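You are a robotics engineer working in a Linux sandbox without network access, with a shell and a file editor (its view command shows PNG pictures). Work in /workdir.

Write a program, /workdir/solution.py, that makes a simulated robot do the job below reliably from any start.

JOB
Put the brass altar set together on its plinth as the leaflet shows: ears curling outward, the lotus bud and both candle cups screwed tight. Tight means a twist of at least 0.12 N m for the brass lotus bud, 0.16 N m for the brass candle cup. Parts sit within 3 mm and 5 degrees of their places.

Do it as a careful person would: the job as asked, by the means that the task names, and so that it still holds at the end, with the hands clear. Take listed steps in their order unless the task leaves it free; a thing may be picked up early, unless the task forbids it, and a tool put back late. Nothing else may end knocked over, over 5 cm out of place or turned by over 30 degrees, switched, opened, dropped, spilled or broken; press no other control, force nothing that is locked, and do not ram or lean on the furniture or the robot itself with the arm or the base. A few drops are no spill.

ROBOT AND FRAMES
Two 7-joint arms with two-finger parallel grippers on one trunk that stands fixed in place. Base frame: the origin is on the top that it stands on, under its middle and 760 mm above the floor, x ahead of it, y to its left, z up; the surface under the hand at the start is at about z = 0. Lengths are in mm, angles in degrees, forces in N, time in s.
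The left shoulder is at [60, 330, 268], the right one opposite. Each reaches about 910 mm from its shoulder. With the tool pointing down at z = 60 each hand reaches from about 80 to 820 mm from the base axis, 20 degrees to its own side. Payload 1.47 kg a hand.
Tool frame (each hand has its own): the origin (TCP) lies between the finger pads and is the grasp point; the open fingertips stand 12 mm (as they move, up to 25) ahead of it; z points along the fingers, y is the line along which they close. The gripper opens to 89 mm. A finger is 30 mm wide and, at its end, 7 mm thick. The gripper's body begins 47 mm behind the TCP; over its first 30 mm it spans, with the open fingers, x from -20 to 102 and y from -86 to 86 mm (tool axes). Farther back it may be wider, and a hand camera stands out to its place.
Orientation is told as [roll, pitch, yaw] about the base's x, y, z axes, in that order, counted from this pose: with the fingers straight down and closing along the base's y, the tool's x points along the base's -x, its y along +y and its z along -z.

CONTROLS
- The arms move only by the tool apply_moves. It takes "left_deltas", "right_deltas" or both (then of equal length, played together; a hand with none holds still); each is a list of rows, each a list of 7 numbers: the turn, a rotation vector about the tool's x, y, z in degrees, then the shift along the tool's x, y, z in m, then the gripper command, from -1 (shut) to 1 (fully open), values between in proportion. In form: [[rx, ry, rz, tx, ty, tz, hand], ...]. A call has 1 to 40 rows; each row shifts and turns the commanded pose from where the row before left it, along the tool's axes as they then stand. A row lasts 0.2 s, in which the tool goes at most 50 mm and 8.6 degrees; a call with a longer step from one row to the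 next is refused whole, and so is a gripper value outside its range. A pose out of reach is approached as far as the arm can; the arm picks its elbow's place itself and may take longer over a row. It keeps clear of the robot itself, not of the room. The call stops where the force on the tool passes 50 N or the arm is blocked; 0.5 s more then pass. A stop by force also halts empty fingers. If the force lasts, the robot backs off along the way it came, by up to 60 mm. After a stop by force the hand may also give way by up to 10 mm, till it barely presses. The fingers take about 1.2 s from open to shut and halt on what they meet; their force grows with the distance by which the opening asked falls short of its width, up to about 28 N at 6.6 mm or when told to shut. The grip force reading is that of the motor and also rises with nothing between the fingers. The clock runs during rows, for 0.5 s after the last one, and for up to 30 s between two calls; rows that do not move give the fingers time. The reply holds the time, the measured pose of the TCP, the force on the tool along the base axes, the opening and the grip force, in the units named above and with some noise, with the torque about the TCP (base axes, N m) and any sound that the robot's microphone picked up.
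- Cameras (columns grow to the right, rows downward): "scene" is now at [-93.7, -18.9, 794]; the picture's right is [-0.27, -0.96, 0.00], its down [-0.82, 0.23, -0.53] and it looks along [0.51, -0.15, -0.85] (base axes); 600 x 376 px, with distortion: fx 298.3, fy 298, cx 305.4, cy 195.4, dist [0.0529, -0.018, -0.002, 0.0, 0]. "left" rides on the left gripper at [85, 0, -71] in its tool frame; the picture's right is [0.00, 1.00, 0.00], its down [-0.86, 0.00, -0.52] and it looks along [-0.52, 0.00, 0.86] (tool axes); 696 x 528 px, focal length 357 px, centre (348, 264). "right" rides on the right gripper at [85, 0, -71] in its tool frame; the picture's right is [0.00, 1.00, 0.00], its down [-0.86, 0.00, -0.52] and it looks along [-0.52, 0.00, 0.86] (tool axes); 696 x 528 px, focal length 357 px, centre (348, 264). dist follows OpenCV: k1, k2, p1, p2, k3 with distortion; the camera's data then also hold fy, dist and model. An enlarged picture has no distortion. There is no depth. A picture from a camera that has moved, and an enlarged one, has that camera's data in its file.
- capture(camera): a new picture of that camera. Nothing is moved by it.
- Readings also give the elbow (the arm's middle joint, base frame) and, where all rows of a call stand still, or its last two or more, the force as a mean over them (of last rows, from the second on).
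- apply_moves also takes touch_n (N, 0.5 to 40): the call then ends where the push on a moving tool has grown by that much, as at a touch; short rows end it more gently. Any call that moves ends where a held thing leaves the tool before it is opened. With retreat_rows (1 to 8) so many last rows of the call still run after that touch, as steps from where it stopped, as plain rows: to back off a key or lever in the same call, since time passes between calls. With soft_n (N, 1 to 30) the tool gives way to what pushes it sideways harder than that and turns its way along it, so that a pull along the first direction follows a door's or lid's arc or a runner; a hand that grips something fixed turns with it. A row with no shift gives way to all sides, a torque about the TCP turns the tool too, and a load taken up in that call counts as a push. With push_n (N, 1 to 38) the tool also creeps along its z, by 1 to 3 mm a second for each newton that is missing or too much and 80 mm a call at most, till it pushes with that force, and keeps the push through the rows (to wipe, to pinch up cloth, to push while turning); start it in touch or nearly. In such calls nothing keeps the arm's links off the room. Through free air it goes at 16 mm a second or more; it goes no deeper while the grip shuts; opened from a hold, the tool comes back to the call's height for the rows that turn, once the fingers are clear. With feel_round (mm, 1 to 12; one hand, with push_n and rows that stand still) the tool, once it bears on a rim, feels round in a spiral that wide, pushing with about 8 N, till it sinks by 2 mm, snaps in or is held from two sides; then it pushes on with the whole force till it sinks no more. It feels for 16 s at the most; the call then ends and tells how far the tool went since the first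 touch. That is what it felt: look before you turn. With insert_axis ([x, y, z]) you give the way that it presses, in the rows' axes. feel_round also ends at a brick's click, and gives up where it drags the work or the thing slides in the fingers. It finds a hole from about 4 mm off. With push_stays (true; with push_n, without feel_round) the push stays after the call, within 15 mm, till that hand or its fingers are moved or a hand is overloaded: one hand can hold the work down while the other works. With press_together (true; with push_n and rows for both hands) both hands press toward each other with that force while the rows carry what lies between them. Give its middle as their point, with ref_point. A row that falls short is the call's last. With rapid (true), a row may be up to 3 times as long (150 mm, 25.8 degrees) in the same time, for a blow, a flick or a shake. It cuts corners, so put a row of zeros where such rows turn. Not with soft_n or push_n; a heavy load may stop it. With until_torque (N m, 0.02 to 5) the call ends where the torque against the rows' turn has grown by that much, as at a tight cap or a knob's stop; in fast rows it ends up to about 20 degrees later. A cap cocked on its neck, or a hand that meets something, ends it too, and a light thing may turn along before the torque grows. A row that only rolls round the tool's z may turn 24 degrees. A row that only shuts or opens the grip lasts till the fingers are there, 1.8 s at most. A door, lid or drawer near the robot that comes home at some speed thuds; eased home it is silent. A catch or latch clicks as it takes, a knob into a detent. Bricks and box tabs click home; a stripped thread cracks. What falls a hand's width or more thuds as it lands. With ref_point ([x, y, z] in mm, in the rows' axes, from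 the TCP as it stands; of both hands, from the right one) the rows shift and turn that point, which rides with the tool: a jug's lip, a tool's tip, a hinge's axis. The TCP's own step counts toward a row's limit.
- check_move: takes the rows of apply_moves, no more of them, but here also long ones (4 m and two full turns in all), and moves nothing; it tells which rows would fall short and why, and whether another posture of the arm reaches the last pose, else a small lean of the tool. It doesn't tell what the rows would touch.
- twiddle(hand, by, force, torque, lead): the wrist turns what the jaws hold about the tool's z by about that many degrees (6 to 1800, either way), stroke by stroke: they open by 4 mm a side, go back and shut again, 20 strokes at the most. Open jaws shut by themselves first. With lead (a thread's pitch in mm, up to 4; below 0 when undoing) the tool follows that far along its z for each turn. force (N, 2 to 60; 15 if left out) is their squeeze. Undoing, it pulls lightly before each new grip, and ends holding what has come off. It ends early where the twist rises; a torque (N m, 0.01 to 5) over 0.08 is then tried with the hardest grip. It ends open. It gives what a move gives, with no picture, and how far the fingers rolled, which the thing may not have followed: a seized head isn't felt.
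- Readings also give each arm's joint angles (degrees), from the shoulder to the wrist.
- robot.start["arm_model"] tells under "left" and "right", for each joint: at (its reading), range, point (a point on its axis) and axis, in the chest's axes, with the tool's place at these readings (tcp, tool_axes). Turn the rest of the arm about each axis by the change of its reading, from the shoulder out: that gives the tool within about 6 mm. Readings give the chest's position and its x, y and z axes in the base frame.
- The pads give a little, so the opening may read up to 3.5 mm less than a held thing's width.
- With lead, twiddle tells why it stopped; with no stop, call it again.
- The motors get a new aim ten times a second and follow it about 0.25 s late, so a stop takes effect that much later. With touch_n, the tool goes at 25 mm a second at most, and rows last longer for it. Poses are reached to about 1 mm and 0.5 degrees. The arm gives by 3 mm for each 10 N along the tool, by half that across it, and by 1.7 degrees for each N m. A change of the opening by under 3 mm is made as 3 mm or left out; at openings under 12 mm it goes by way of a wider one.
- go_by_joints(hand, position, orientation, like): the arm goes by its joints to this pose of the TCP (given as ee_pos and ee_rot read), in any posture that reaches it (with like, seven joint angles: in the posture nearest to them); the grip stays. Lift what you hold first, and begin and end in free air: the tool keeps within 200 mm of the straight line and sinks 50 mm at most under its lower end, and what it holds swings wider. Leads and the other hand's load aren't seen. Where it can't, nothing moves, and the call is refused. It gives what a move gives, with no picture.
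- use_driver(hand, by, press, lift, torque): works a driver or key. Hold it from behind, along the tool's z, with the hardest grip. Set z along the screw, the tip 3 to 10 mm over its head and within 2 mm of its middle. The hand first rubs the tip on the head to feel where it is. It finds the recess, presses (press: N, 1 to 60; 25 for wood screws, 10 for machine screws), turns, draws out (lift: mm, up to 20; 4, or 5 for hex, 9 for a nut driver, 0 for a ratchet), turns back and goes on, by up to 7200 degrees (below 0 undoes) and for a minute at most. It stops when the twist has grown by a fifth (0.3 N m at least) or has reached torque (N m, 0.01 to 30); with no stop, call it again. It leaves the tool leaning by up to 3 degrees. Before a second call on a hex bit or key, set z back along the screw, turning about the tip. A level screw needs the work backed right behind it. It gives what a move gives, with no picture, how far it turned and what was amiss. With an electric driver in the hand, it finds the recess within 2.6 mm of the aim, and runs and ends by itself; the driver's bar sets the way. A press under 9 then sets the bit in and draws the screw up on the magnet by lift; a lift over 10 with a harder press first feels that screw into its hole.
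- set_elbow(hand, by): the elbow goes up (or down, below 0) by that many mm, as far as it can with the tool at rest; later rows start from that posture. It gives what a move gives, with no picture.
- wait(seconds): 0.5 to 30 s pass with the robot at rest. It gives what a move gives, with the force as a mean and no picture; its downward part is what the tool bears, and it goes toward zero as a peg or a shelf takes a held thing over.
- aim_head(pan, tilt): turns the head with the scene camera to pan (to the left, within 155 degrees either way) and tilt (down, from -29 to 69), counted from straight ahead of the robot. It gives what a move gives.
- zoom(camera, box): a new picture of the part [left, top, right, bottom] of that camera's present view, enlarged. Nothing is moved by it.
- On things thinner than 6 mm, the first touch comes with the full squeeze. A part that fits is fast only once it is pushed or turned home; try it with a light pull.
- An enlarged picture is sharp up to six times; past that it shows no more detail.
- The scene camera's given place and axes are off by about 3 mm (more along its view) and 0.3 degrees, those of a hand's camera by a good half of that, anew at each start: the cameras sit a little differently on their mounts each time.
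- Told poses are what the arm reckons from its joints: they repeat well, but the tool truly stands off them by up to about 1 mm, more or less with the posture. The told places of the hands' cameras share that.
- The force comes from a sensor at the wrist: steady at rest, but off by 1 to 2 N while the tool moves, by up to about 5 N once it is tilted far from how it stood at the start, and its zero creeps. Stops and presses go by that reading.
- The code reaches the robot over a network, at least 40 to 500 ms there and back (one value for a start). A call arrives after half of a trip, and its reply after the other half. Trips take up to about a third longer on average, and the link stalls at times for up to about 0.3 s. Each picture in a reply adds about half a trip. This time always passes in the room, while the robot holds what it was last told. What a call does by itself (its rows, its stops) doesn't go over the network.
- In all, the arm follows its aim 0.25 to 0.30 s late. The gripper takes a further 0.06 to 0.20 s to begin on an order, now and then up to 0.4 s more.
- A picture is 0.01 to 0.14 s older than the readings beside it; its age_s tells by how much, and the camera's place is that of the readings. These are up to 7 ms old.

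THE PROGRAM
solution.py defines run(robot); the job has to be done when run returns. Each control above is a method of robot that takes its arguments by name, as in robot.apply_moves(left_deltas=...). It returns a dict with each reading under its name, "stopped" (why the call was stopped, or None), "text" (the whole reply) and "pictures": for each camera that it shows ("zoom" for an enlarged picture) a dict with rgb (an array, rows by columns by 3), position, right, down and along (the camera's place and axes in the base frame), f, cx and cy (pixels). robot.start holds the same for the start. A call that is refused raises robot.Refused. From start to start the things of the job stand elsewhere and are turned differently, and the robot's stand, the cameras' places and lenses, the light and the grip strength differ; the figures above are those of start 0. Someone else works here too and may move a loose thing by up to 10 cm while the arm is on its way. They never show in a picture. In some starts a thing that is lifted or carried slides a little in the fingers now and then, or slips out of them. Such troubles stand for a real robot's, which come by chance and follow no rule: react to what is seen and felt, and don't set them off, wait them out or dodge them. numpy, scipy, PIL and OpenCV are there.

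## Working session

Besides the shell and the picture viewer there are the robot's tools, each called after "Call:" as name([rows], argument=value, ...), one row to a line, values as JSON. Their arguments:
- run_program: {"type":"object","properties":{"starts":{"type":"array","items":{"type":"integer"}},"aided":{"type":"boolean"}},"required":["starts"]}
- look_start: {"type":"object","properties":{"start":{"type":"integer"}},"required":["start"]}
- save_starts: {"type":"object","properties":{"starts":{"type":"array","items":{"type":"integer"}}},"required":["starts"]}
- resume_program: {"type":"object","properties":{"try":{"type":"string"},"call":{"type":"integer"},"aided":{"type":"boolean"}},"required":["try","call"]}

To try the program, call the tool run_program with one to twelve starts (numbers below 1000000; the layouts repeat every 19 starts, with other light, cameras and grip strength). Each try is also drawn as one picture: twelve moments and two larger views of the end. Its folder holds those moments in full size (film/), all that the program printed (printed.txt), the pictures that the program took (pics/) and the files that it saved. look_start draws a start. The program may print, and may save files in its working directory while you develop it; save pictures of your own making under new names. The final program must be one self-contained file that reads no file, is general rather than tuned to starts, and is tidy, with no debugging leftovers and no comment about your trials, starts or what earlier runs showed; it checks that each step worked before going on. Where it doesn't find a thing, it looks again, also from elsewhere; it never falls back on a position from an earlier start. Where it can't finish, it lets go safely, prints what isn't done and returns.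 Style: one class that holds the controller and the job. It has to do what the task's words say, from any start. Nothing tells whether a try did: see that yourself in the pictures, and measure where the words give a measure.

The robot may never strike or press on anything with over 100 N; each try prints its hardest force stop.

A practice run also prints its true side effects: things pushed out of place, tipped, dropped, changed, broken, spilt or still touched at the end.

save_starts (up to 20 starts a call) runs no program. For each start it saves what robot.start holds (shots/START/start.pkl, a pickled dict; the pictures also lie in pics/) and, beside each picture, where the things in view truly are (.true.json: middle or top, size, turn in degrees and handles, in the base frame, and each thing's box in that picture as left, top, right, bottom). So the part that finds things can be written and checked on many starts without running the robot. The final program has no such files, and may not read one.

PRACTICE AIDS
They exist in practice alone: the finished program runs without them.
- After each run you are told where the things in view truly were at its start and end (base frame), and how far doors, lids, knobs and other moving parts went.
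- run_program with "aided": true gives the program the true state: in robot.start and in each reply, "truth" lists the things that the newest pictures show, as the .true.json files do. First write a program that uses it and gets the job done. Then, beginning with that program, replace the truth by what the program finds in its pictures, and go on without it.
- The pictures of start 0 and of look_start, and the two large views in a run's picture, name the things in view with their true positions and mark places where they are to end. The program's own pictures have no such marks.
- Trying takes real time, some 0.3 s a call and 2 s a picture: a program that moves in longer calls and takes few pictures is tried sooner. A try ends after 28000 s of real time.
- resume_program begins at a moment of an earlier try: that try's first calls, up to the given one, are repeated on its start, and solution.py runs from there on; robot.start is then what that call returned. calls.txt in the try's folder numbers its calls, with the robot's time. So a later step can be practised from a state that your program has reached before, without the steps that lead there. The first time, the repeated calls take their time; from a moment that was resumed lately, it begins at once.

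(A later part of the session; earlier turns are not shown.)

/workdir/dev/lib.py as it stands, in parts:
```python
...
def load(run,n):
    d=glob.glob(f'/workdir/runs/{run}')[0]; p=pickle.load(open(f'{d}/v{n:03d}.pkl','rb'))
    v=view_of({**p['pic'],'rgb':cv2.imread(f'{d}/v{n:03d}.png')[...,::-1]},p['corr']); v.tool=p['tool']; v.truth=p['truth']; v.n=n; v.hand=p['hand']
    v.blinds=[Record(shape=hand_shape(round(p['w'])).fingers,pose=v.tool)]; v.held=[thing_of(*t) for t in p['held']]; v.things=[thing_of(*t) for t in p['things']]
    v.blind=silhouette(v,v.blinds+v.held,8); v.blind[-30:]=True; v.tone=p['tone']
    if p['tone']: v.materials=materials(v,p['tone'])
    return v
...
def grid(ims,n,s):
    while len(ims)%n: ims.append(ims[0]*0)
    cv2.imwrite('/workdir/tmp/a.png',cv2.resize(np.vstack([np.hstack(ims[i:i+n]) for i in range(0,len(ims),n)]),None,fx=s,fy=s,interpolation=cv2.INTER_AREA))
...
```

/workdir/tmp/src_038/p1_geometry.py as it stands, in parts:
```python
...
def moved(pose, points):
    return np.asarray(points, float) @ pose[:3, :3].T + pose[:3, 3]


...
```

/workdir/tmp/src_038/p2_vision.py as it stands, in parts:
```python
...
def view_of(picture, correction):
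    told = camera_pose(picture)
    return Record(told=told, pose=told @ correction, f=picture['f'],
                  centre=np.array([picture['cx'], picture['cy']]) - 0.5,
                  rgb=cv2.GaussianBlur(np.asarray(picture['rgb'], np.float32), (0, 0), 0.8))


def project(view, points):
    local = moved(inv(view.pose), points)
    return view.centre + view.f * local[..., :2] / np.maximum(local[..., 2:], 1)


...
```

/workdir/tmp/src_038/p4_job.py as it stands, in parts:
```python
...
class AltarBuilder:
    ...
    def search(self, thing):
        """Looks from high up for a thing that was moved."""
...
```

View /workdir/runs/038_start102/film.png

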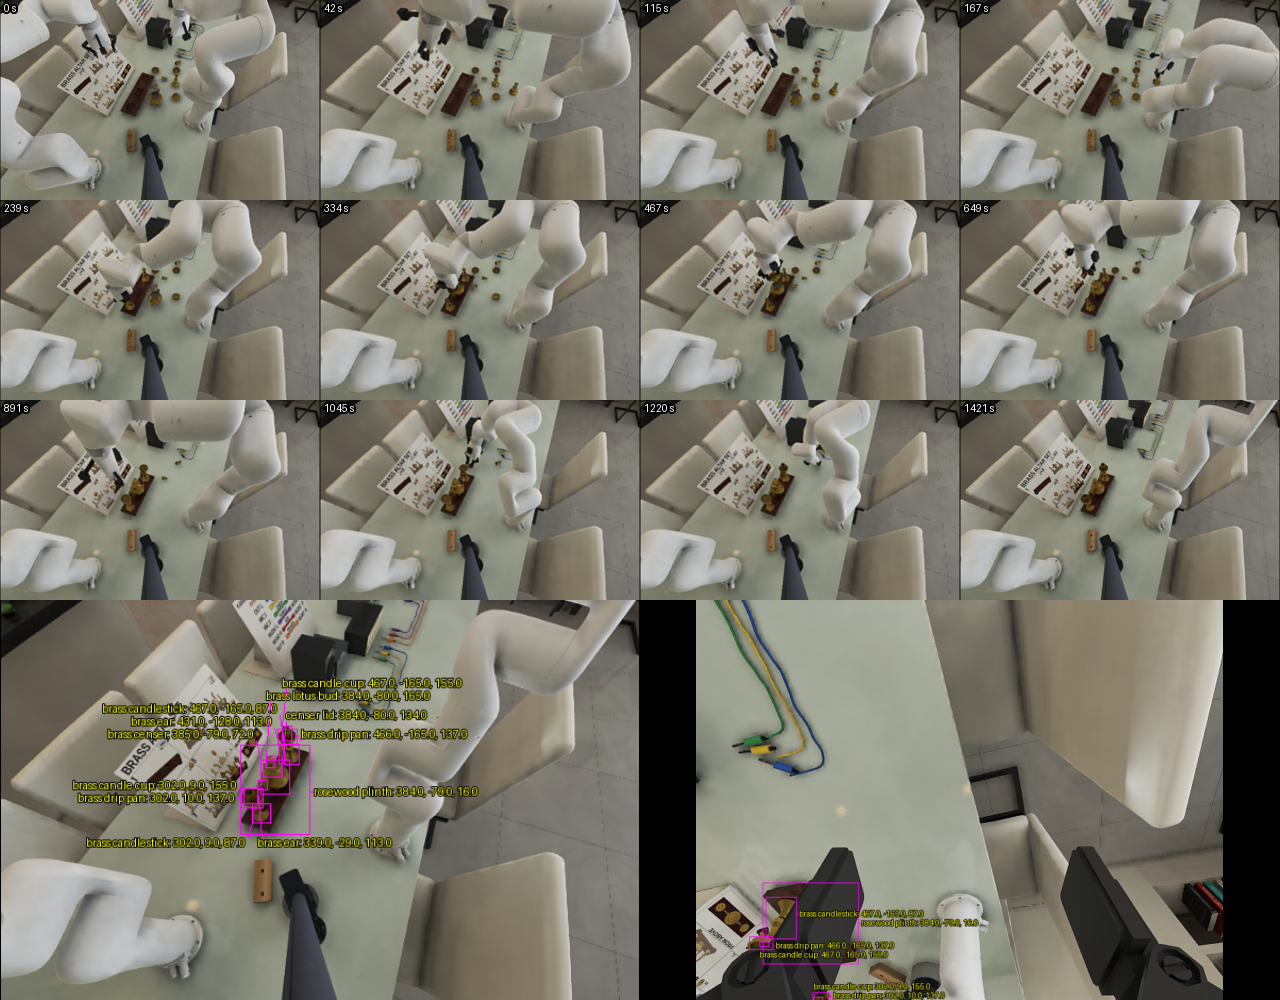

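```bash
cd /workdir && sed -n 870,917p runs/038_start102/log.txt | sed 's/ Tz[-0-9. ]*//; s/ t=[0-9.]*//' | cut -c1-170; python3 - <<'E'
exec(open('/workdir/dev/lib.py').read())
import re
L=open('/workdir/runs/038_start102/log.txt').read().split('\n')[869:918]
ns=[int(m[1]) for l in L if (m:=re.search(r'look (\d+)',l))]
grid([np.clip(load('038_start102',n).rgb[...,::-1]*1.2,0,255).astype(np.uint8) for n in ns[:6]],3,0.6)
E
```

```text
>mount second cup real=1296
>examine cup real=1296
   #602 apply2 r p 465.9 -166.8 222.0 r -0.2 -0.1 -126.6 F 1.4 0.2 0.9w 38.4 g 0 q 13 -5 8 124 1 62 -32
   #603 apply8 r p 466.6 -165.4 330.5 r -0.2 -0.1 -126.6 F 1.8 0.2 0.8w 38.4 g 0 q 13 -8 8 108 1 80 -32
   #604 go_by0 r p 511.8 -463.2 329.5 r -0.2 0.1 165.0 F 1.4 0.4 0.8w 38.4 g 0 q -6 -2 -10 102 0 79 -1
   #605 apply12 r p 511.6 -461.4 91.6 r 0.3 -0.1 165.2 F 1.6 0.1 0.8w 38.4 g 0 q -7 12 -10 127 2 42 -3
    look 111 #606
      identify cup -> cup [111] m=0.94 n=173 sw=0.00 tilt=85 mid [ 513.31 -461.22   13.14] was [ 512.   -462.     13.36]
>plan cup real=1304
      plan (np.float64(8.1), 'right', 'lean', 42, 43, 'goal', array([ 513.99, -451.54,    0.  ]), [[-7.0, 22.0, 7.0, 131.0, -71.0, 47.0, 140.0], [-26.0, 24.0, -7.0, 126.0
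   #607 apply1 r p 511.5 -461.4 91.6 r 0.3 -0.1 165.2 F 1.6 0.1 0.8w 38.4 g 0 q -7 12 -10 127 2 42 -3
   #608 apply12 r p 511.1 -447.4 78.8 r -0.1 42.0 98.4 F 1.7 0.1 0.9w 38.4 g 0 q 24 15 -25 133 -58 43 129
   #609 apply10 touch_n=5 r p 511.5 -446.2 36.6 r -0.1 42.0 98.9 F 1.7 0.1 1.0w 38.4 g 0 q 23 22 -25 132 -61 38 135
    look 112 #610
      fit reach_for cup [112] m=0.92 n=180 sw=0.00 d= [-0.99  0.29 -0.24] [ 0.06  0.   -1.7 ] at [ 515.37 -480.68   11.3 ]
      fit reach_for cup [111, 112] m=0.85 n=352 sw=0.00 d= [-0.66  0.28 -0.62] [ 0.04  0.   -0.77] at [ 515.7  -480.69   10.92]
   #611 apply3 touch_n=4 r p 510.8 -446.2 30.9 r -0.1 42.0 97.9 F 1.6 0.3 0.7w 38.4 g 0 q 23 24 -24 132 -60 38 136
>pick cup real=1313
   #612 apply1 r p 510.8 -446.3 30.8 r -0.1 42.0 97.9 F 1.7 0.3 0.7w 25.3 g 28 q 23 24 -24 132 -60 38 136
   #613 apply7 r p 510.3 -446.5 52.7 r -0.1 42.0 97.9 F 1.6 0.3 0.0w 25.3 g 28 q 23 20 -24 132 -59 40 133
>set_down real=1317
   #614 apply3 r p 510.3 -447.1 97.1 r -0.1 42.0 97.9 F 1.7 0.4 0.1w 25.3 g 28 q 24 13 -24 133 -57 45 127
   #615 apply14 r p 505.3 -465.9 78.1 r 0.0 -43.4 58.7 F 1.2 0.1 0.2w 25.3 g 27 q -14 19 -21 127 63 60 42
    look 113 #616
    held cup 113 d [0.07 0.33 0.09] -0.1 None
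   #617 apply2 r p 505.4 -465.9 88.1 r 0.0 -43.4 58.7 F 1.1 0.1 0.0w 25.3 g 28 q -14 18 -21 127 62 60 43
   #618 apply3 r p 505.6 -466.1 88.7 r 0.0 -43.4 58.7 F 1.3 0.2 0.1w 25.3 g 28 q -14 17 -21 127 62 60 43
   #619 apply8 touch_n=4 r p 505.1 -466.5 56.4 r 0.0 -43.4 58.7 F 1.2 0.2 0.3w 25.3 g 28 q -14 22 -20 126 65 59 39
   #620 apply10 touch_n=3 r p 505.4 -467.2 36.5 r -0.1 -43.4 59.3 F 1.3 -0.3 1.6w 25.3 g 28 q -15 25 -19 126 67 58 36 STOP 7 (right hand): touch; the commanded pose now l
   #621 apply1 r p 505.4 -467.1 36.5 r -0.1 -43.4 59.3 F 1.3 0.1 0.7w 37.6 g 0 q -15 25 -19 126 67 58 36
>examine cup real=1336
   #622 apply5 r p 505.5 -466.0 172.5 r -0.3 -43.2 59.3 F 1.2 0.2 0.8w 37.6 g 0 q -13 7 -23 126 52 64 55
   #623 apply18 r p 513.9 -451.1 118.5 r 0.1 0.0 164.9 F 1.4 0.3 1.1w 37.6 g 0 q -2 9 -13 126 2 46 -2
    look 114 #624
      identify cup -> cup [114] m=0.75 n=252 sw=0.00 tilt=0 mid [ 514.42 -452.05   20.13] was [ 513.99 -451.54   20.05]
>plan cup real=1341
      plan (np.float64(1.5), 'right', 'lean', 0, 0, 'goal', array([302.05,   6.73, 134.91]), [[-15.0, 17.0, 0.0, 128.0, 0.0, 34.0, 60.0], [54.0, -7.0, 0.0, 133.0, -0.0, 5
   #625 apply1 r p 513.8 -451.3 118.6 r 0.1 0.0 164.9 F 1.4 0.1 1.0w 37.6 g 0 q -2 9 -13 126 2 46 -2
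   #626 apply2 r p 514.0 -451.7 162.7 r 0.1 0.0 164.9 F 1.3 0.2 0.9w 37.6 g 0 q -2 4 -13 123 1 53 -1
   #627 apply12 r p 514.7 -451.5 86.2 r 0.1 0.0 105.3 F 1.3 0.0 0.9w 37.6 g 0 q -1 13 -14 127 5 41 56
   #628 apply8 touch_n=5 r p 514.1 -452.4 52.6 r 0.0 0.0 104.8 F 1.3 0.0 0.8w 37.6 g 0 q -1 17 -14 128 7 36 55
    look 115 #629
      fit reach_for cup [115] m=0.77 n=275 sw=0.00 d= [-0.27  0.16  0.19] [-0.08 -0.01  0.  ] at [ 514.18 -451.9     0.27]
      fit reach_for cup [114, 115] m=0.77 n=526 sw=0.00 d= [-0.14  0.06  0.21] [-0.02  0.04  0.  ] at [ 514.31 -451.99    0.29]
   #630 apply3 touch_n=4 r p 513.8 -452.5 46.8 r 0.1 0.0 104.8 F 1.4 0.1 1.1w 37.6 g 0 q -2 18 -13 128 7 35 55
>pick cup real=1350
   #631 apply1 r p 513.8 -452.5 46.9 r 0.0 0.0 104.8 F 1.3 -0.1 1.2w 26.0 g 28 q -2 18 -13 128 7 35 55
   #632 apply7 r p 514.5 -452.1 69.0 r 0.1 0.0 104.8 F 1.4 0.1 0.2w 26.0 g 29 q -1 15 -14 128 6 38 56
```

View /workdir/tmp/a.png

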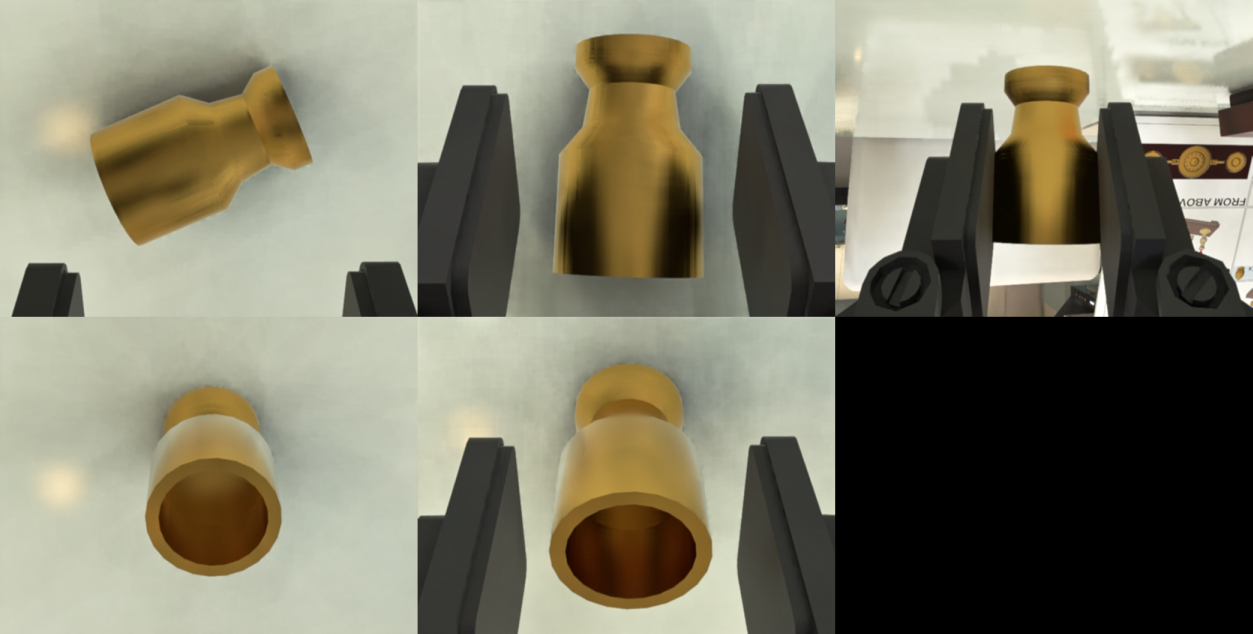

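```bash
cd /workdir && python3 - <<'E'
exec(open('/workdir/dev/lib.py').read())
ims=[]
for n in range(1,121):
    p=pickle.load(open(f'/workdir/runs/038_start102/v{n:03d}.pkl','rb'))
    if p['pic']['f']>700: continue
    v=view_of({**p['pic'],'rgb':cv2.imread(f'/workdir/runs/038_start102/v{n:03d}.png')[...,::-1]},p['corr'])
    at=np.array([579.,-498,7]); q=project(v,at)
    if moved(inv(v.pose),at)[2]>0 and 60<q[0]<640 and 60<q[1]<440 and not(q[1]>230 and (100<q[0]<200 or 480<q[0]<600)):
        xs,ys=np.meshgrid(np.arange(700,450,-1.),np.arange(-400,-650,-1.),indexing='ij')
        m=project(v,np.c_[xs.ravel(),ys.ravel(),np.full(xs.size,5)]).reshape(250,250,2).astype(np.float32)
        im=cv2.remap(v.rgb[...,::-1].astype(np.uint8),m[...,0],m[...,1],1); cv2.putText(im,str(n),(5,20),0,.6,(0,0,255),2); ims.append(im)
print(len(ims)); grid(ims[:15],5,1)
E
grep -n "survey\|look 1 \|slipped" runs/038_start102/log.txt | cut -c1-80
```

```text
7
1:>survey 0 real=0
7:    look 1 #6
379:   !! set_down the bud slipped out of the fingers
380:   !! mount the bud slipped out of the fingers
384:>survey 1 real=561
698:   !! pick the cup slipped out of the fingers
699:   !! mount the cup slipped out of the fingers
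704:>survey 2 real=1000
```

View /workdir/tmp/a.png

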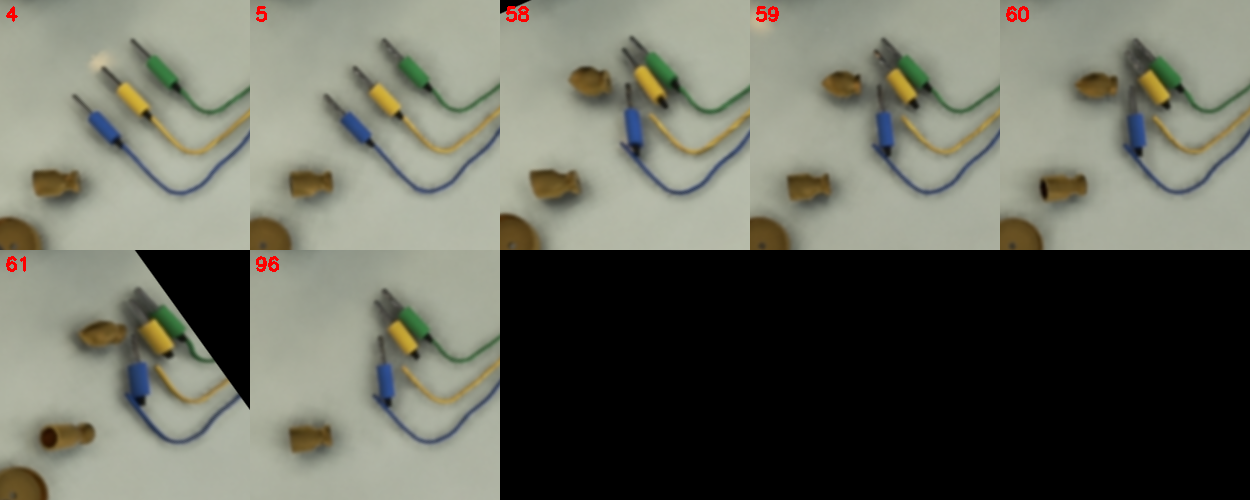

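```bash
cd /workdir && sed -n 360,381p runs/038_start102/log.txt | sed 's/ Tz[-0-9. ]*//; s/ t=[0-9.]*//' | cut -c1-260; echo; n=$(grep -n "lid slipped" runs/038_start103/log.txt | head -1 | cut -d: -f1); sed -n $((n-12)),$((n+6))p runs/038_start103/log.txt | sed 's/ Tz[-0-9. ]*//; s/ t=[0-9.]*//' | cut -c1-260
```

```text
>plan bud real=534
      plan (np.float64(127.4), 'right', 'lean', 24, 64, 'goal', array([ 415.07, -534.9 ,    0.  ]), [[16.0, 3.0, 14.0, 153.0, -52.0, 32.0, -50.0], [-44.0, 56.0, -3.0, 79.0, 27.0, 106.0, -162.0]])
>plan bud real=535
      plan (np.float64(22.9), 'right', 'lean', 0, 0, 'goal', array([ 593.63, -394.8 ,   11.51]), [[21.0, 3.0, 0.0, 154.0, -0.0, 23.0, -106.0], [-5.0, 29.0, 0.0, 114.0, -0.0, 37.0, -112.0]])
   #241 apply1 r p 385.9 -203.7 111.1 r 0.2 -0.2 -164.9 F 0.6 0.3 0.6w 36.9 g 0 q 15 -12 6 151 2 41 5
   #242 apply2 r p 385.4 -203.9 136.2 r 0.2 -0.1 -164.9 F 1.0 0.3 0.5w 36.9 g 0 q 15 -16 6 149 2 46 4
   #243 apply19 r p 388.1 -206.9 135.2 r 0.0 0.0 -53.4 F 0.6 0.4 0.8w 36.9 g 0 q 29 -15 -8 149 -3 46 -104
   #244 apply22 touch_n=5 r p 387.7 -206.3 32.5 r 0.0 0.0 -53.4 F 0.6 0.7 0.8w 36.9 g 0 q 29 2 -8 154 1 24 -106
    look 55 #245
      fit reach_for bud [55] m=0.83 n=208 sw=0.00 d= [ 0.3  -0.49  0.98] [-0.05 -0.04  0.75] at [ 398.22 -221.27   12.49]
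      fit reach_for bud [54, 55] m=0.76 n=364 sw=0.00 d= [ 0.28 -0.87  0.53] [-0.02 -0.01 -0.02] at [ 398.2  -221.65   12.04]
   #246 apply3 touch_n=4 r p 387.3 -207.4 27.0 r 0.0 0.0 -52.9 F 0.8 0.0 0.6w 36.9 g 0 q 29 3 -8 154 1 23 -107
>pick bud real=549
   #247 apply1 r p 387.4 -207.4 27.1 r 0.0 0.0 -52.9 F 0.8 0.3 0.9w 24.9 g 28 q 29 3 -8 154 1 23 -107
   #248 apply7 r p 386.7 -207.2 49.5 r 0.0 0.0 -53.0 F 0.6 0.3 -0.2w 24.9 g 27 q 29 -2 -8 154 0 28 -106
>set_down real=552
   #249 apply5 r p 387.4 -208.2 140.1 r 0.0 0.0 -53.0 F 0.9 0.2 -0.1w 24.9 g 28 q 28 -16 -8 149 -3 47 -104
   #250 apply22 r p 589.2 -377.7 114.0 r -0.1 0.1 -72.8 F 0.8 0.3 0.4w 0.0 g 18 q 14 21 -21 112 10 50 -119 heard: thud STOP 20 (right hand): the held thing left the tool
   #251 apply6 r p 589.4 -377.4 114.4 r 0.0 0.1 -72.7 F 0.5 0.4 0.4w 0.0 g 23 q 14 20 -21 112 9 50 -119
   !! set_down the bud slipped out of the fingers
   !! mount the bud slipped out of the fingers
>let_go real=558

   #229 apply3 r p 384.4 -112.2 149.7 r -0.4 0.1 -110.9 F -0.1 -0.2 -1.8w 56.9 g 26 q 23 -9 10 140 2 49 -37
   #230 apply4 r p 383.9 -111.0 154.9 r -0.4 0.1 -110.9 F -0.2 -0.3 -1.8w 56.9 g 26 q 23 -9 10 140 3 50 -37
>hover lid True real=561
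>examine censer real=561
   #231 apply6 r p 383.2 -111.7 263.3 r -0.4 0.1 -111.0 F 0.0 -0.4 -1.7w 56.9 g 26 q 23 -17 10 128 3 69 -38
   #232 apply7 r p 384.0 -110.6 262.2 r 0.0 -0.1 -134.9 F 0.0 -0.2 -1.9w 56.2 g 24 q 20 -17 12 128 4 68 -14
    look 54 #233
      fit measure censer [54] m=0.68 n=303 sw=0.00 d= [-0.13  0.19  0.  ] [-0.02  0.02 -0.06] at [ 383.8  -111.13   24.44]
    look 55 #234
    held lid 55 d [0. 0. 0.] -0.0 None
   #235 apply6 r p 383.8 -111.0 262.6 r 0.0 -0.1 -111.4 F -0.8 -0.4 -0.3w 15.8 g 2 q 23 -16 10 128 3 68 -37 heard: thud STOP 5 (right hand): the held thing left the tool
   #236 apply6 r p 383.7 -111.1 262.6 r 0.0 0.0 -111.5 F -0.7 -0.3 -0.2w 0.0 g 23 q 23 -17 10 128 3 68 -37
   !! hover the lid slipped out of the fingers
   !! insert the lid slipped out of the fingers
   !! mount the lid slipped out of the fingers
>let_go real=572
   #237 apply1 r p 383.7 -111.1 262.6 r 0.0 0.0 -111.5 F -0.7 -0.4 -0.2w 11.9 g 0 q 23 -17 10 128 3 68 -37
   #238 apply5 r p 383.6 -111.1 330.0 r 0.0 0.0 -111.5 F -0.2 -0.4 -0.5w 11.9 g 0 q 23 -17 9 118 3 80 -37
>survey 1 real=575
```

```bash
cd /workdir && cat dev/drops.py | head -30; n=$(grep -n ">pick lid" runs/038_start103/log.txt | head -1 | cut -d: -f1); sed -n $((n)),$((n+30))p runs/038_start103/log.txt | sed 's/ Tz[-0-9. ]*//; s/ t=[0-9.]*//; s/ q [-0-9 ]*//' | cut -c1-170
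```

```text
import re,glob,sys
for d in sorted(sum((glob.glob('/workdir/runs/'+a) for a in sys.argv[1:]),[])):
    try: L=open(d+'/log.txt').read().split('\n')
    except: continue
    for i,l in enumerate(L):
        if '!! mount' in l and 'slipped' in l:
            kind=l.split('the ')[1].split()[0]
            back=L[max(i-12,0):i]; inj=any('INJECT' in b for b in back)
            c=[b for b in back if re.search(r'#\d+ t=',b)][-1]; p=re.search(r' p (\S+ \S+ \S+)',c)[1]; n=re.search(r'#(\d+)',c)[1]
            seen=[]
            for m in L[i-8:i+90]:
                if m.startswith('>mount'): break
                seen+=[x for x in re.findall(r'\['+kind+r' (\[.*?\]) y\S+ t(\d+)\]',m)] 
                if 'MOVED' in m and kind in m: seen.append((re.findall(r'\[.*?\]',m)[1],m.split()[-1]))
            print(d[-11:],'#'+n,'inj ' if inj else 'REAL',kind,p,'->',*[f'{a}t{b}'.replace('.0','').replace(' ','') for a,b in (seen[:1]+seen[-1:])])
>pick lid real=468
   #179 apply1 r p 202.6 -315.7 29.4 r -0.2 -35.9 179.7 F 1.1 -1.6 2.6w 57.6 g 28
   #180 apply7 r p 202.4 -316.4 52.1 r -0.2 -35.9 179.7 F 1.2 -1.6 0.5w 57.6 g 27
>set_down real=472
   #181 apply3 r p 202.8 -316.1 91.6 r -0.2 -35.9 179.7 F 1.3 -1.5 0.5w 57.6 g 27
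   #182 apply16 r p 300.4 -496.3 80.5 r -0.3 -36.2 160.3 F 1.1 -1.3 0.0w 57.6 g 27
    look 45 #183
    held lid 45 d [-0.23 -0.25 -0.01] -0.0 None
   #184 apply3 r p 300.1 -497.6 79.9 r -0.2 -35.7 159.1 F 1.1 -1.6 0.1w 57.6 g 28
   #185 apply8 touch_n=4 r p 299.9 -497.5 48.7 r -0.2 -35.8 159.7 F 1.1 -1.8 0.6w 57.6 g 28
   #186 apply10 touch_n=3 r p 300.1 -497.1 29.3 r -0.2 -35.9 160.1 F 1.3 -1.7 2.1w 57.6 g 27STOP 6 (right hand): touch; the commanded pose now lies on the row's line, as 
   #187 apply1 r p 300.1 -497.1 29.2 r -0.2 -35.9 160.1 F 1.2 -1.6 1.5w 69.8 g 0
>examine lid real=485
   #188 apply3 r p 300.3 -496.5 82.0 r -0.2 -35.8 160.2 F 1.3 -1.6 1.4w 69.8 g 0
   #189 apply7 r p 298.4 -496.6 117.8 r 0.2 -0.1 149.6 F 0.1 -0.3 -0.6w 69.8 g 0
    look 46 #190
      identify lid -> lid [46] m=0.93 n=262 sw=0.00 tilt=0 mid [ 297.26 -495.62   22.48] was [ 297.65 -496.24   22.8 ]
>plan lid real=490
      plan (np.float64(19.1), 'right', 'lean', 0, 0, 'goal', array([ 384.33, -111.46,  110.44]), [[-35.0, -8.0, 0.0, 166.0, 0.0, 22.0, 55.0], [34.0, -8.0, 0.0, 141.0, -0.
   #191 apply1 r p 298.4 -496.5 117.7 r 0.3 -0.1 149.6 F 0.0 -0.3 -0.6w 69.8 g 0
   #192 apply11 r p 296.5 -495.7 75.8 r 0.2 -0.1 90.3 F -0.2 -0.3 -0.5w 69.8 g 0
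   #193 apply9 touch_n=5 r p 297.0 -495.8 36.9 r -0.1 0.1 89.8 F -0.3 -0.2 -0.3w 69.8 g 0
    look 47 #194
      fit reach_for lid [47] m=0.84 n=251 sw=0.00 d= [0.17 0.45 0.4 ] [-0.01  0.01  0.  ] at [ 297.43 -495.17    0.63]
      fit reach_for lid [46, 47] m=0.80 n=512 sw=0.00 d= [ 0.17 -0.05  0.38] [-0.01 -0.01  0.  ] at [ 297.43 -495.67    0.61]
   #195 apply3 touch_n=4 r p 297.9 -495.2 30.5 r -0.1 0.1 89.8 F -0.3 -0.1 -0.5w 69.8 g 0
>pick lid real=497
   #196 apply1 r p 298.0 -495.2 30.7 r -0.1 0.1 90.2 F 0.0 0.0 -0.1w 57.2 g 27
   #197 apply7 r p 298.0 -495.3 52.6 r -0.1 0.1 90.1 F -0.4 -0.1 -1.8w 57.2 g 27
>insert lid real=501
>hover lid False real=501
```

```bash
cd /workdir && n=$(grep -n ">pick lid" runs/038_start103/log.txt | head -1 | cut -d: -f1); sed -n $((n+31)),$((n+82))p runs/038_start103/log.txt | sed 's/ Tz[-0-9. ]*//; s/ t=[0-9.]*//; s/ q [-0-9 ]*/ /; s/; the commanded.*//' | cut -c1-150; python3 dev/drops.py '0[123]*' | grep REAL | cut -c1-150
```

```text
>examine censer real=501
   #198 apply3 r p 297.9 -495.6 82.5 r -0.1 0.1 90.1 F -0.4 -0.3 -1.8w 57.2 g 27 
   #199 apply31 r p 384.0 -112.4 264.7 r -0.2 0.5 -135.0 F -0.2 -0.3 -1.8w 56.9 g 26 
    look 48 #200
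      fit measure censer [48] m=0.69 n=300 sw=0.00 d= [-0.66  0.38  0.  ] [-0.02  0.02 -0.17] at [ 383.83 -111.22   24.44]
    look 49 #201
    held lid 49 d [ 0.17 -0.6   0.28] 0.0 None
   #202 apply6 r p 384.1 -111.3 252.3 r -0.2 -0.1 -111.0 F -0.3 -0.3 -1.8w 56.9 g 26 
   #203 apply20 touch_n=4 r p 383.7 -111.6 159.8 r -0.1 -0.1 -111.0 F -0.4 -0.4 -1.5w 56.9 g 25 
    look 50 #204
      fit measure censer [50] m=0.72 n=194 sw=0.00 d= [0.29 0.   0.  ] [0.01 0.   0.76] at [ 384.12 -111.22   24.44]
      fit measure censer [48, 50] m=0.70 n=510 sw=0.00 d= [0.1  0.01 0.  ] [-0.    0.02  0.09] at [ 383.93 -111.21   24.44]
   #205 apply3 touch_n=4 r p 384.3 -112.1 150.4 r 0.3 -0.2 -111.5 F -0.3 -0.2 -1.9w 56.9 g 26 
   #206 apply2 touch_n=4 r p 384.3 -112.0 150.7 r 0.3 -0.2 -111.5 F -0.3 -0.2 -1.9w 56.9 g 26 
   #207 apply2 touch_n=4 r p 384.3 -112.0 150.7 r 0.3 -0.2 -111.5 F -0.2 -0.3 -1.9w 56.9 g 25 
   #208 apply2 touch_n=4 r p 383.7 -111.5 150.9 r 0.3 -0.2 -111.5 F -0.4 -0.2 -1.8w 56.9 g 26 
   #209 apply12 touch_n=3.5 r p 383.5 -111.7 144.3 r 0.3 -0.2 -111.5 F -0.2 -0.2 -2.2w 56.9 g 26 STOP 7 (right hand): touch
   #210 apply8 touch_n=7 r p 384.0 -111.2 144.1 r 0.0 -0.1 -111.4 F -0.3 -0.4 -0.2w 56.9 g 25 STOP 4 (right hand): touch
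   #211 apply3 r p 383.3 -111.6 147.2 r 0.1 -0.1 -111.4 F -0.3 -0.4 -2.0w 56.9 g 26 
   #212 apply3 r p 384.5 -111.3 150.4 r 0.1 -0.1 -111.4 F -0.3 -0.3 -1.5w 56.9 g 26 
   #213 apply3 r p 384.1 -111.5 153.6 r 0.1 -0.1 -111.4 F -0.3 -0.3 -1.9w 56.9 g 26 
>hover lid True real=533
>examine censer real=533
   #214 apply6 r p 383.7 -111.1 262.9 r 0.1 -0.1 -111.4 F -0.3 0.0 -1.8w 56.9 g 26 
   #215 apply7 r p 384.2 -111.0 263.0 r 0.1 -0.3 -134.9 F -0.4 -0.2 -2.0w 56.9 g 26 
    look 51 #216
      fit measure censer [51] m=0.66 n=305 sw=0.00 d= [-0.01  0.05 -0.  ] [-0.02  0.03 -0.05] at [ 383.92 -111.16   24.44]
    look 52 #217
    held lid 52 d [-0.15  0.1   0.25] 0.0 None
   #218 apply6 r p 384.1 -110.5 253.1 r 0.1 -0.1 -111.2 F -0.5 -0.2 -2.0w 56.9 g 26 
   #219 apply20 touch_n=4 r p 384.1 -110.8 159.8 r -0.2 -0.1 -110.9 F -0.5 -0.3 -1.6w 56.9 g 26 
    look 53 #220
      fit measure censer [53] m=0.71 n=191 sw=0.00 d= [ 0.02 -0.29  0.  ] [0.01 0.   0.67] at [ 383.94 -111.45   24.45]
      fit measure censer [51, 53] m=0.64 n=504 sw=0.00 d= [ 0.01 -0.16  0.  ] [0.01 0.01 0.03] at [ 383.93 -111.32   24.44]
   #221 apply3 touch_n=4 r p 383.8 -111.5 151.5 r -0.2 -0.1 -110.9 F -0.3 -0.3 -1.6w 56.9 g 26 
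   #222 apply2 touch_n=4 r p 384.9 -111.9 151.2 r -0.2 0.0 -110.9 F -0.5 -0.3 -1.8w 56.9 g 25 
   #223 apply2 touch_n=4 r p 384.8 -111.9 151.2 r -0.2 -0.1 -110.9 F -0.5 -0.3 -1.7w 56.9 g 26 
   #224 apply2 touch_n=4 r p 383.9 -111.6 151.1 r -0.2 -0.1 -110.9 F -0.5 -0.3 -1.6w 56.9 g 25 
   #225 apply2 touch_n=4 r p 384.0 -111.6 151.0 r -0.2 -0.1 -110.9 F -0.5 -0.2 -1.6w 56.9 g 26 
   #226 apply12 touch_n=3.5 r p 384.2 -111.3 144.2 r -0.2 0.0 -110.9 F -0.3 -0.2 -0.1w 56.9 g 26 STOP 8 (right hand): touch
   #227 apply8 touch_n=7 r p 384.0 -111.6 144.1 r -0.5 0.0 -110.9 F -0.3 -0.7 0.3w 56.9 g 26 STOP 4 (right hand): touch
   #228 apply3 r p 383.9 -111.4 146.8 r -0.4 0.1 -110.9 F -0.1 -0.1 -1.8w 56.9 g 25 
   #229 apply3 r p 384.4 -112.2 149.7 r -0.4 0.1 -110.9 F -0.1 -0.2 -1.8w 56.9 g 26 
   #230 apply4 r p 383.9 -111.0 154.9 r -0.4 0.1 -110.9 F -0.2 -0.3 -1.8w 56.9 g 26 
>hover lid True real=561
>examine censer real=561
   #231 apply6 r p 383.2 -111.7 263.3 r -0.4 0.1 -111.0 F 0.0 -0.4 -1.7w 56.9 g 26 
   #232 apply7 r p 384.0 -110.6 262.2 r 0.0 -0.1 -134.9 F 0.0 -0.2 -1.9w 56.2 g 24 
    look 54 #233
      fit measure censer [54] m=0.68 n=303 sw=0.00 d= [-0.13  0.19  0.  ] [-0.02  0.02 -0.06] at [ 383.8  -111.13   24.44]
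    look 55 #234
    held lid 55 d [0. 0. 0.] -0.0 None
019_start21 #80 REAL candlestick 212.5 -64.6 220.5 -> [91,-145,20]t99 [91,-145,19]t100
019_start21 #126 REAL candlestick 44.3 -175.4 186.0 -> [17,-188,62]t0 [17,-188,62]t0
019_start25 #377 REAL bud 517.1 -171.4 71.9 -> [577,-72,12]t90 [577,-72,12]t90
019_start25 #485 REAL bud 527.5 -71.3 328.2 -> [545,-54,22]t47 [1962,-100,-748]t90
019_start27 #505 REAL cup 253.6 -289.7 95.1 -> [209,-209,21]t7 [211,-210,20]t0
019_start28 #390 REAL bud 148.5 -23.9 83.9 -> [116,65,13]t114 [112,77,12]t90
022_start32 #343 REAL bud 324.9 -642.5 226.4 -> [-1234,-973,-727]t28 [-1266,-917,-748]t90
023_start41 #117 REAL candlestick 228.6 -568.9 220.7 -> [286,-672,19]t100 [286,-672,19]t100
023_start41 #187 REAL candlestick 588.8 -374.7 218.7 -> [700,-377,20]t99 [716,-339,19]t100
023_start41 #235 REAL candlestick 711.6 -336.3 154.2 -> [743,-355,19]t100 [743,-355,19]t100
023_start41 #455 REAL censer 131.1 -714.9 247.4 -> [-166,-806,-715]t68 [-208,-801,-720]t62
023_start48 #56 REAL candlestick 363.8 -376.3 252.3 -> [245,-384,19]t100 [245,-384,19]t100
023_start53 #195 REAL censer 593.8 -282.0 209.6 -> [610,-240,180]t46 [509,-399,40]t62
023_start54 #123 REAL candlestick 246.1 -564.2 212.1 -> [250,-553,20]t99 [251,-553,19]t100
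023_start54 #173 REAL candlestick 251.7 -573.0 208.7 -> [299,-538,172]t11 [411,-552,19]t100
024_start38 #155 REAL ear 229.8 55.2 158.7 -> [251,7,19]t117 [251,6,17]t114
024_start42 #99 REAL candlestick 173.3 65.2 222.6 -> [175,157,31]t87 [175,157,31]t87
024_start64 #778 REAL ear 412.7 -129.1 212.6 -> [254,-227,6]t92 [245,-236,3]t90
025_start61 #388 REAL pan 419.2 -379.8 77.4 -> [423,-375,8]t0 [423,-375,8]t0
031_start70 #429 REAL pan 485.6 -473.3 47.3 ->
031_start75 #231 REAL bud 466.8 -334.5 87.0 ->
031_start78 #431 REAL cup 425.0 -380.2 101.8 ->
034_start81 #552 REAL cup 184.2 -298.0 92.8 -> [192,-364,13]t85 [192,-363,13]t83
035_start74 #205 REAL lid 273.6 -327.4 81.1 ->
035_start88 #290 REAL lid 360.1 -109.4 217.6 ->
035_start89 #225 REAL lid 299.9 -496.9 58.8 ->
035_start89 #467 REAL pan 244.4 -95.5 155.4 ->
37_start100 #607 REAL cup 348.6 -303.6 71.8 ->
037_start90 #132 REAL ear 243.9 64.2 157.7 ->
037_start90 #270 REAL bud 338.6 -349.6 92.7 ->
037_start91 #246 REAL bud 397.0 -568.6 63.0 ->
037_start94 #107 REAL censer 426.2 -376.0 123.4 ->
38_start102 #251 REAL bud 589.4 -377.4 114.4 ->
38_start102 #473 REAL cup 584.4 -255.4 49.4 ->
38_start103 #236 REAL lid 383.7 -111.1 262.6 ->
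38_start106 #77 REAL candlestick 421.1 -340.1 220.2 ->
38_start107 #71 REAL candlestick 246.3 -552.3 238.7 ->
38_start107 #396 REAL bud 447.7 -394.9 98.2 ->
38_start119 #553 REAL cup 348.8 -304.1 97.4 ->
038_start99 #120 REAL censer 269.0 -131.8 122.7 ->
```

```bash
cd /workdir && grep -n -A8 ">look_at_seat" runs/038_start103/log.txt | grep "look \|fit" | cut -c1-170; grep -h "fit look_at_seat" runs/0[23]*/log.txt | cut -c1-130; python3 - <<'E'
exec(open('/workdir/dev/lib.py').read())
import re
L=open('/workdir/runs/038_start103/log.txt').read()
n=int(re.search(r'fit look_at_seat lid \[(\d+)',L)[1])
grid([np.clip(load('038_start103',n).rgb[...,::-1]*1.3,0,255).astype(np.uint8) for n in (49,52,55,n)],2,0.8)
E
```

```text
390-    look 66 #268
391-      fit look_at_seat lid [66] m=0.09 n=140 sw=0.00 d= [-4.57  5.63  6.29] [ 0.41  0.14 -0.05] at [ 379.64 -104.14  117.12]
      fit look_at_seat lid [77] m=0.18 n=162 sw=0.00 d= [-1.52 -2.96 -4.49] [ 0.03 -0.02 -0.  ] at [ 397.82 -111.87  106.88]
      fit look_at_seat lid [91] m=0.46 n=108 sw=0.00 d= [  4.09   4.84 -10.82] [ 0.63  0.27 -0.03] at [ 403.73 -103.43  100.52]
      fit look_at_seat pan [117] m=0.10 n=199 sw=0.00 d= [-4.65  5.06 -1.05] [-0.54 -0.06  0.04] at [ 484.9  -184.51  129.63]
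      fit look_at_seat candlestick [33] m=0.32 n=184 sw=0.00 d= [-0.9  -3.76  0.82] [-0.66 -0.24 -0.07] at [ 384.53 -258.64   25.7
      fit look_at_seat candlestick [54] m=0.35 n=161 sw=0.00 d= [3.03 2.53 0.69] [ 1.08 -0.67 -0.06] at [ 388.36 -252.73   25.67]
      fit look_at_seat ear [51] m=0.14 n=81 sw=0.00 d= [-0.57 -4.   -6.4 ] [ 0.11 -1.24  0.25] at [335.47 -28.76  67.49]
      fit look_at_seat cup [137] m=0.15 n=137 sw=0.00 d= [-6.3   4.43 -1.93] [ 0.23 -0.76  0.  ] at [ 440.99 -156.2   133.55]
      fit look_at_seat ear [48] m=0.00 n=102 sw=0.00 d= [0. 0. 0.] [ 0. -0.  0.] at [ 289.12 -137.21   73.9 ]
      fit look_at_seat bud [93] m=0.00 n=119 sw=0.00 d= [0. 0. 0.] [ 0. -0. -0.] at [ 331.78 -173.89  145.48]
      fit look_at_seat candlestick [35] m=0.17 n=157 sw=0.00 d= [ 0.26  2.48 -0.4 ] [ 1.01  0.56 -0.02] at [240.49 -55.51  24.52]
      fit look_at_seat candlestick [30] m=0.33 n=154 sw=0.00 d= [1.99 2.29 0.66] [ 0.48 -0.29 -0.01] at [ 435.17 -256.34   25.6 ]
      fit look_at_seat lid [55] m=0.13 n=156 sw=0.00 d= [ 0.12  0.01 -5.49] [ 0.29 -0.06 -0.03] at [ 352.54 -479.29  105.9 ]
      fit look_at_seat cup [127] m=0.21 n=138 sw=0.00 d= [ 2.2  -1.69 -0.95] [0.51 0.03 0.01] at [ 440.72 -564.28  134.66]
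      fit look_at_seat lid [58] m=0.15 n=163 sw=0.00 d= [ 0.35  3.09 -2.36] [ 0.08 -0.2   0.01] at [ 349.38 -495.74  109.47]
      fit look_at_seat lid [76] m=0.14 n=159 sw=0.00 d= [-0.03  2.93 -3.15] [ 0.09 -0.03 -0.04] at [ 348.99 -495.97  108.67]
      fit look_at_seat lid [90] m=0.15 n=151 sw=0.00 d= [-2.73  5.22 -1.32] [ 0.97  0.9  -0.02] at [ 346.36 -493.98  110.5 ]
      fit look_at_seat lid [103] m=0.16 n=153 sw=0.00 d= [-0.5   3.41 -3.5 ] [-0.06 -0.27  0.03] at [ 348.5  -495.31  108.33]
      fit look_at_seat ear [85] m=0.19 n=104 sw=0.00 d= [ 2.09 -2.86 -0.31] [-0.53 -0.83  0.08] at [ 442.6  -147.92   74.68]
      fit look_at_seat candlestick [49] m=0.28 n=182 sw=0.00 d= [3.67 1.3  0.18] [ 0.38 -1.   -0.06] at [ 389.6  -252.42   25.1 ]
      fit look_at_seat candlestick [66] m=0.30 n=179 sw=0.00 d= [3.35 1.36 0.15] [ 0.52 -0.91 -0.  ] at [ 389.31 -252.26   25.06]
      fit look_at_seat ear [48] m=0.00 n=100 sw=0.00 d= [0. 0. 0.] [-0. -0. -0.] at [359.8  -69.6   73.83]
      fit look_at_seat ear [186] m=0.16 n=96 sw=0.00 d= [-3.55 -4.13 -2.95] [-1.19  0.49  0.23] at [ 418.3  -123.2    72.07]
      fit look_at_seat ear [82] m=0.13 n=92 sw=0.00 d= [-5.91  3.29  0.88] [-0.12 -0.3  -0.03] at [ 444.15 -118.38   76.03]
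      fit look_at_seat bud [69] m=0.96 n=156 sw=0.00 d= [-0.76 -0.73  5.97] [-0.14 -0.02 -0.07] at [ 400.79 -102.71  150.94]
      fit look_at_seat pan [79] m=0.15 n=204 sw=0.00 d= [ 3.02  7.17 -0.1 ] [-0.91  2.71 -0.1 ] at [297.59  31.37 130.63]
      fit look_at_seat bud [63] m=0.09 n=151 sw=0.00 d= [ 1.59 -0.44  4.92] [0.35 0.4  0.02] at [ 354.32 -478.5   150.71]
      fit look_at_seat bud [86] m=0.86 n=153 sw=0.00 d= [-0.55 -0.47  4.6 ] [ 0.29  0.26 -0.  ] at [ 350.98 -479.86  149.99]
      fit look_at_seat bud [69] m=0.83 n=153 sw=0.00 d= [-1.24  0.17  5.67] [-0.36 -0.04  0.  ] at [ 399.84 -101.64  151.05]
      fit look_at_seat candlestick [120] m=0.30 n=184 sw=0.00 d= [-3.77 -0.32  0.49] [ 1.7   1.12 -0.08] at [419.51  58.02  25.38]
      fit look_at_seat pan [126] m=0.10 n=209 sw=0.00 d= [ 2.54 -1.75  2.09] [-0.03  1.2   0.03] at [425.82  55.94 133.52]
      fit look_at_seat cup [132] m=0.19 n=135 sw=0.00 d= [-0.73 -3.14 -1.27] [ 0.5  -0.28  0.01] at [422.84  55.   134.66]
      fit look_at_seat candlestick [149] m=0.25 n=150 sw=0.00 d= [-1.63 -0.27 -2.38] [ 1.71 -0.08 -0.02] at [422.41  57.58  22.49]
      fit look_at_seat candlestick [185] m=0.16 n=172 sw=0.00 d= [-2.34 -0.94 -3.38] [-0.92 -0.6  -0.04] at [421.54  56.94  21.48]
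      fit look_at_seat lid [78] m=0.44 n=124 sw=0.00 d= [-1.32  7.95 -9.51] [ 0.85 -0.9  -0.01] at [ 358.83 -100.66  102.17]
      fit look_at_seat candlestick [102] m=0.21 n=175 sw=0.00 d= [-1.72  2.79 -0.3 ] [ 1.05 -0.46  0.02] at [240.1  -92.79  24.66]
      fit look_at_seat cup [117] m=0.15 n=137 sw=0.00 d= [ 0.31 -2.64 -0.19] [-0.13  0.41 -0.01] at [426.22  54.03 134.75]
      fit look_at_seat ear [45] m=0.30 n=74 sw=0.00 d= [ 1.22 -3.54  3.43] [0.93 0.26 0.23] at [350.02 -66.41  77.35]
      fit look_at_seat lid [66] m=0.09 n=140 sw=0.00 d= [-4.57  5.63  6.29] [ 0.41  0.14 -0.05] at [ 379.64 -104.14  117.12]
      fit look_at_seat candlestick [35] m=0.19 n=185 sw=0.00 d= [-1.86 -0.53 -0.92] [-1.62  0.49  0.02] at [308.61 -12.03  23.95]
      fit look_at_seat candlestick [33] m=0.27 n=186 sw=0.00 d= [-1.3  -3.36 -0.06] [-1.32 -0.31  0.01] at [ 447.   -191.41   24.9
      fit look_at_seat bud [101] m=0.27 n=103 sw=0.00 d= [ 3.54 -1.5  -9.  ] [ 0.09 -0.07 -0.  ] at [ 362.47 -110.26  135.94]
      fit look_at_seat cup [92] m=0.16 n=135 sw=0.00 d= [ 1.22 -3.6  -2.56] [ 0.3   0.51 -0.  ] at [427.86  54.76 132.38]
```

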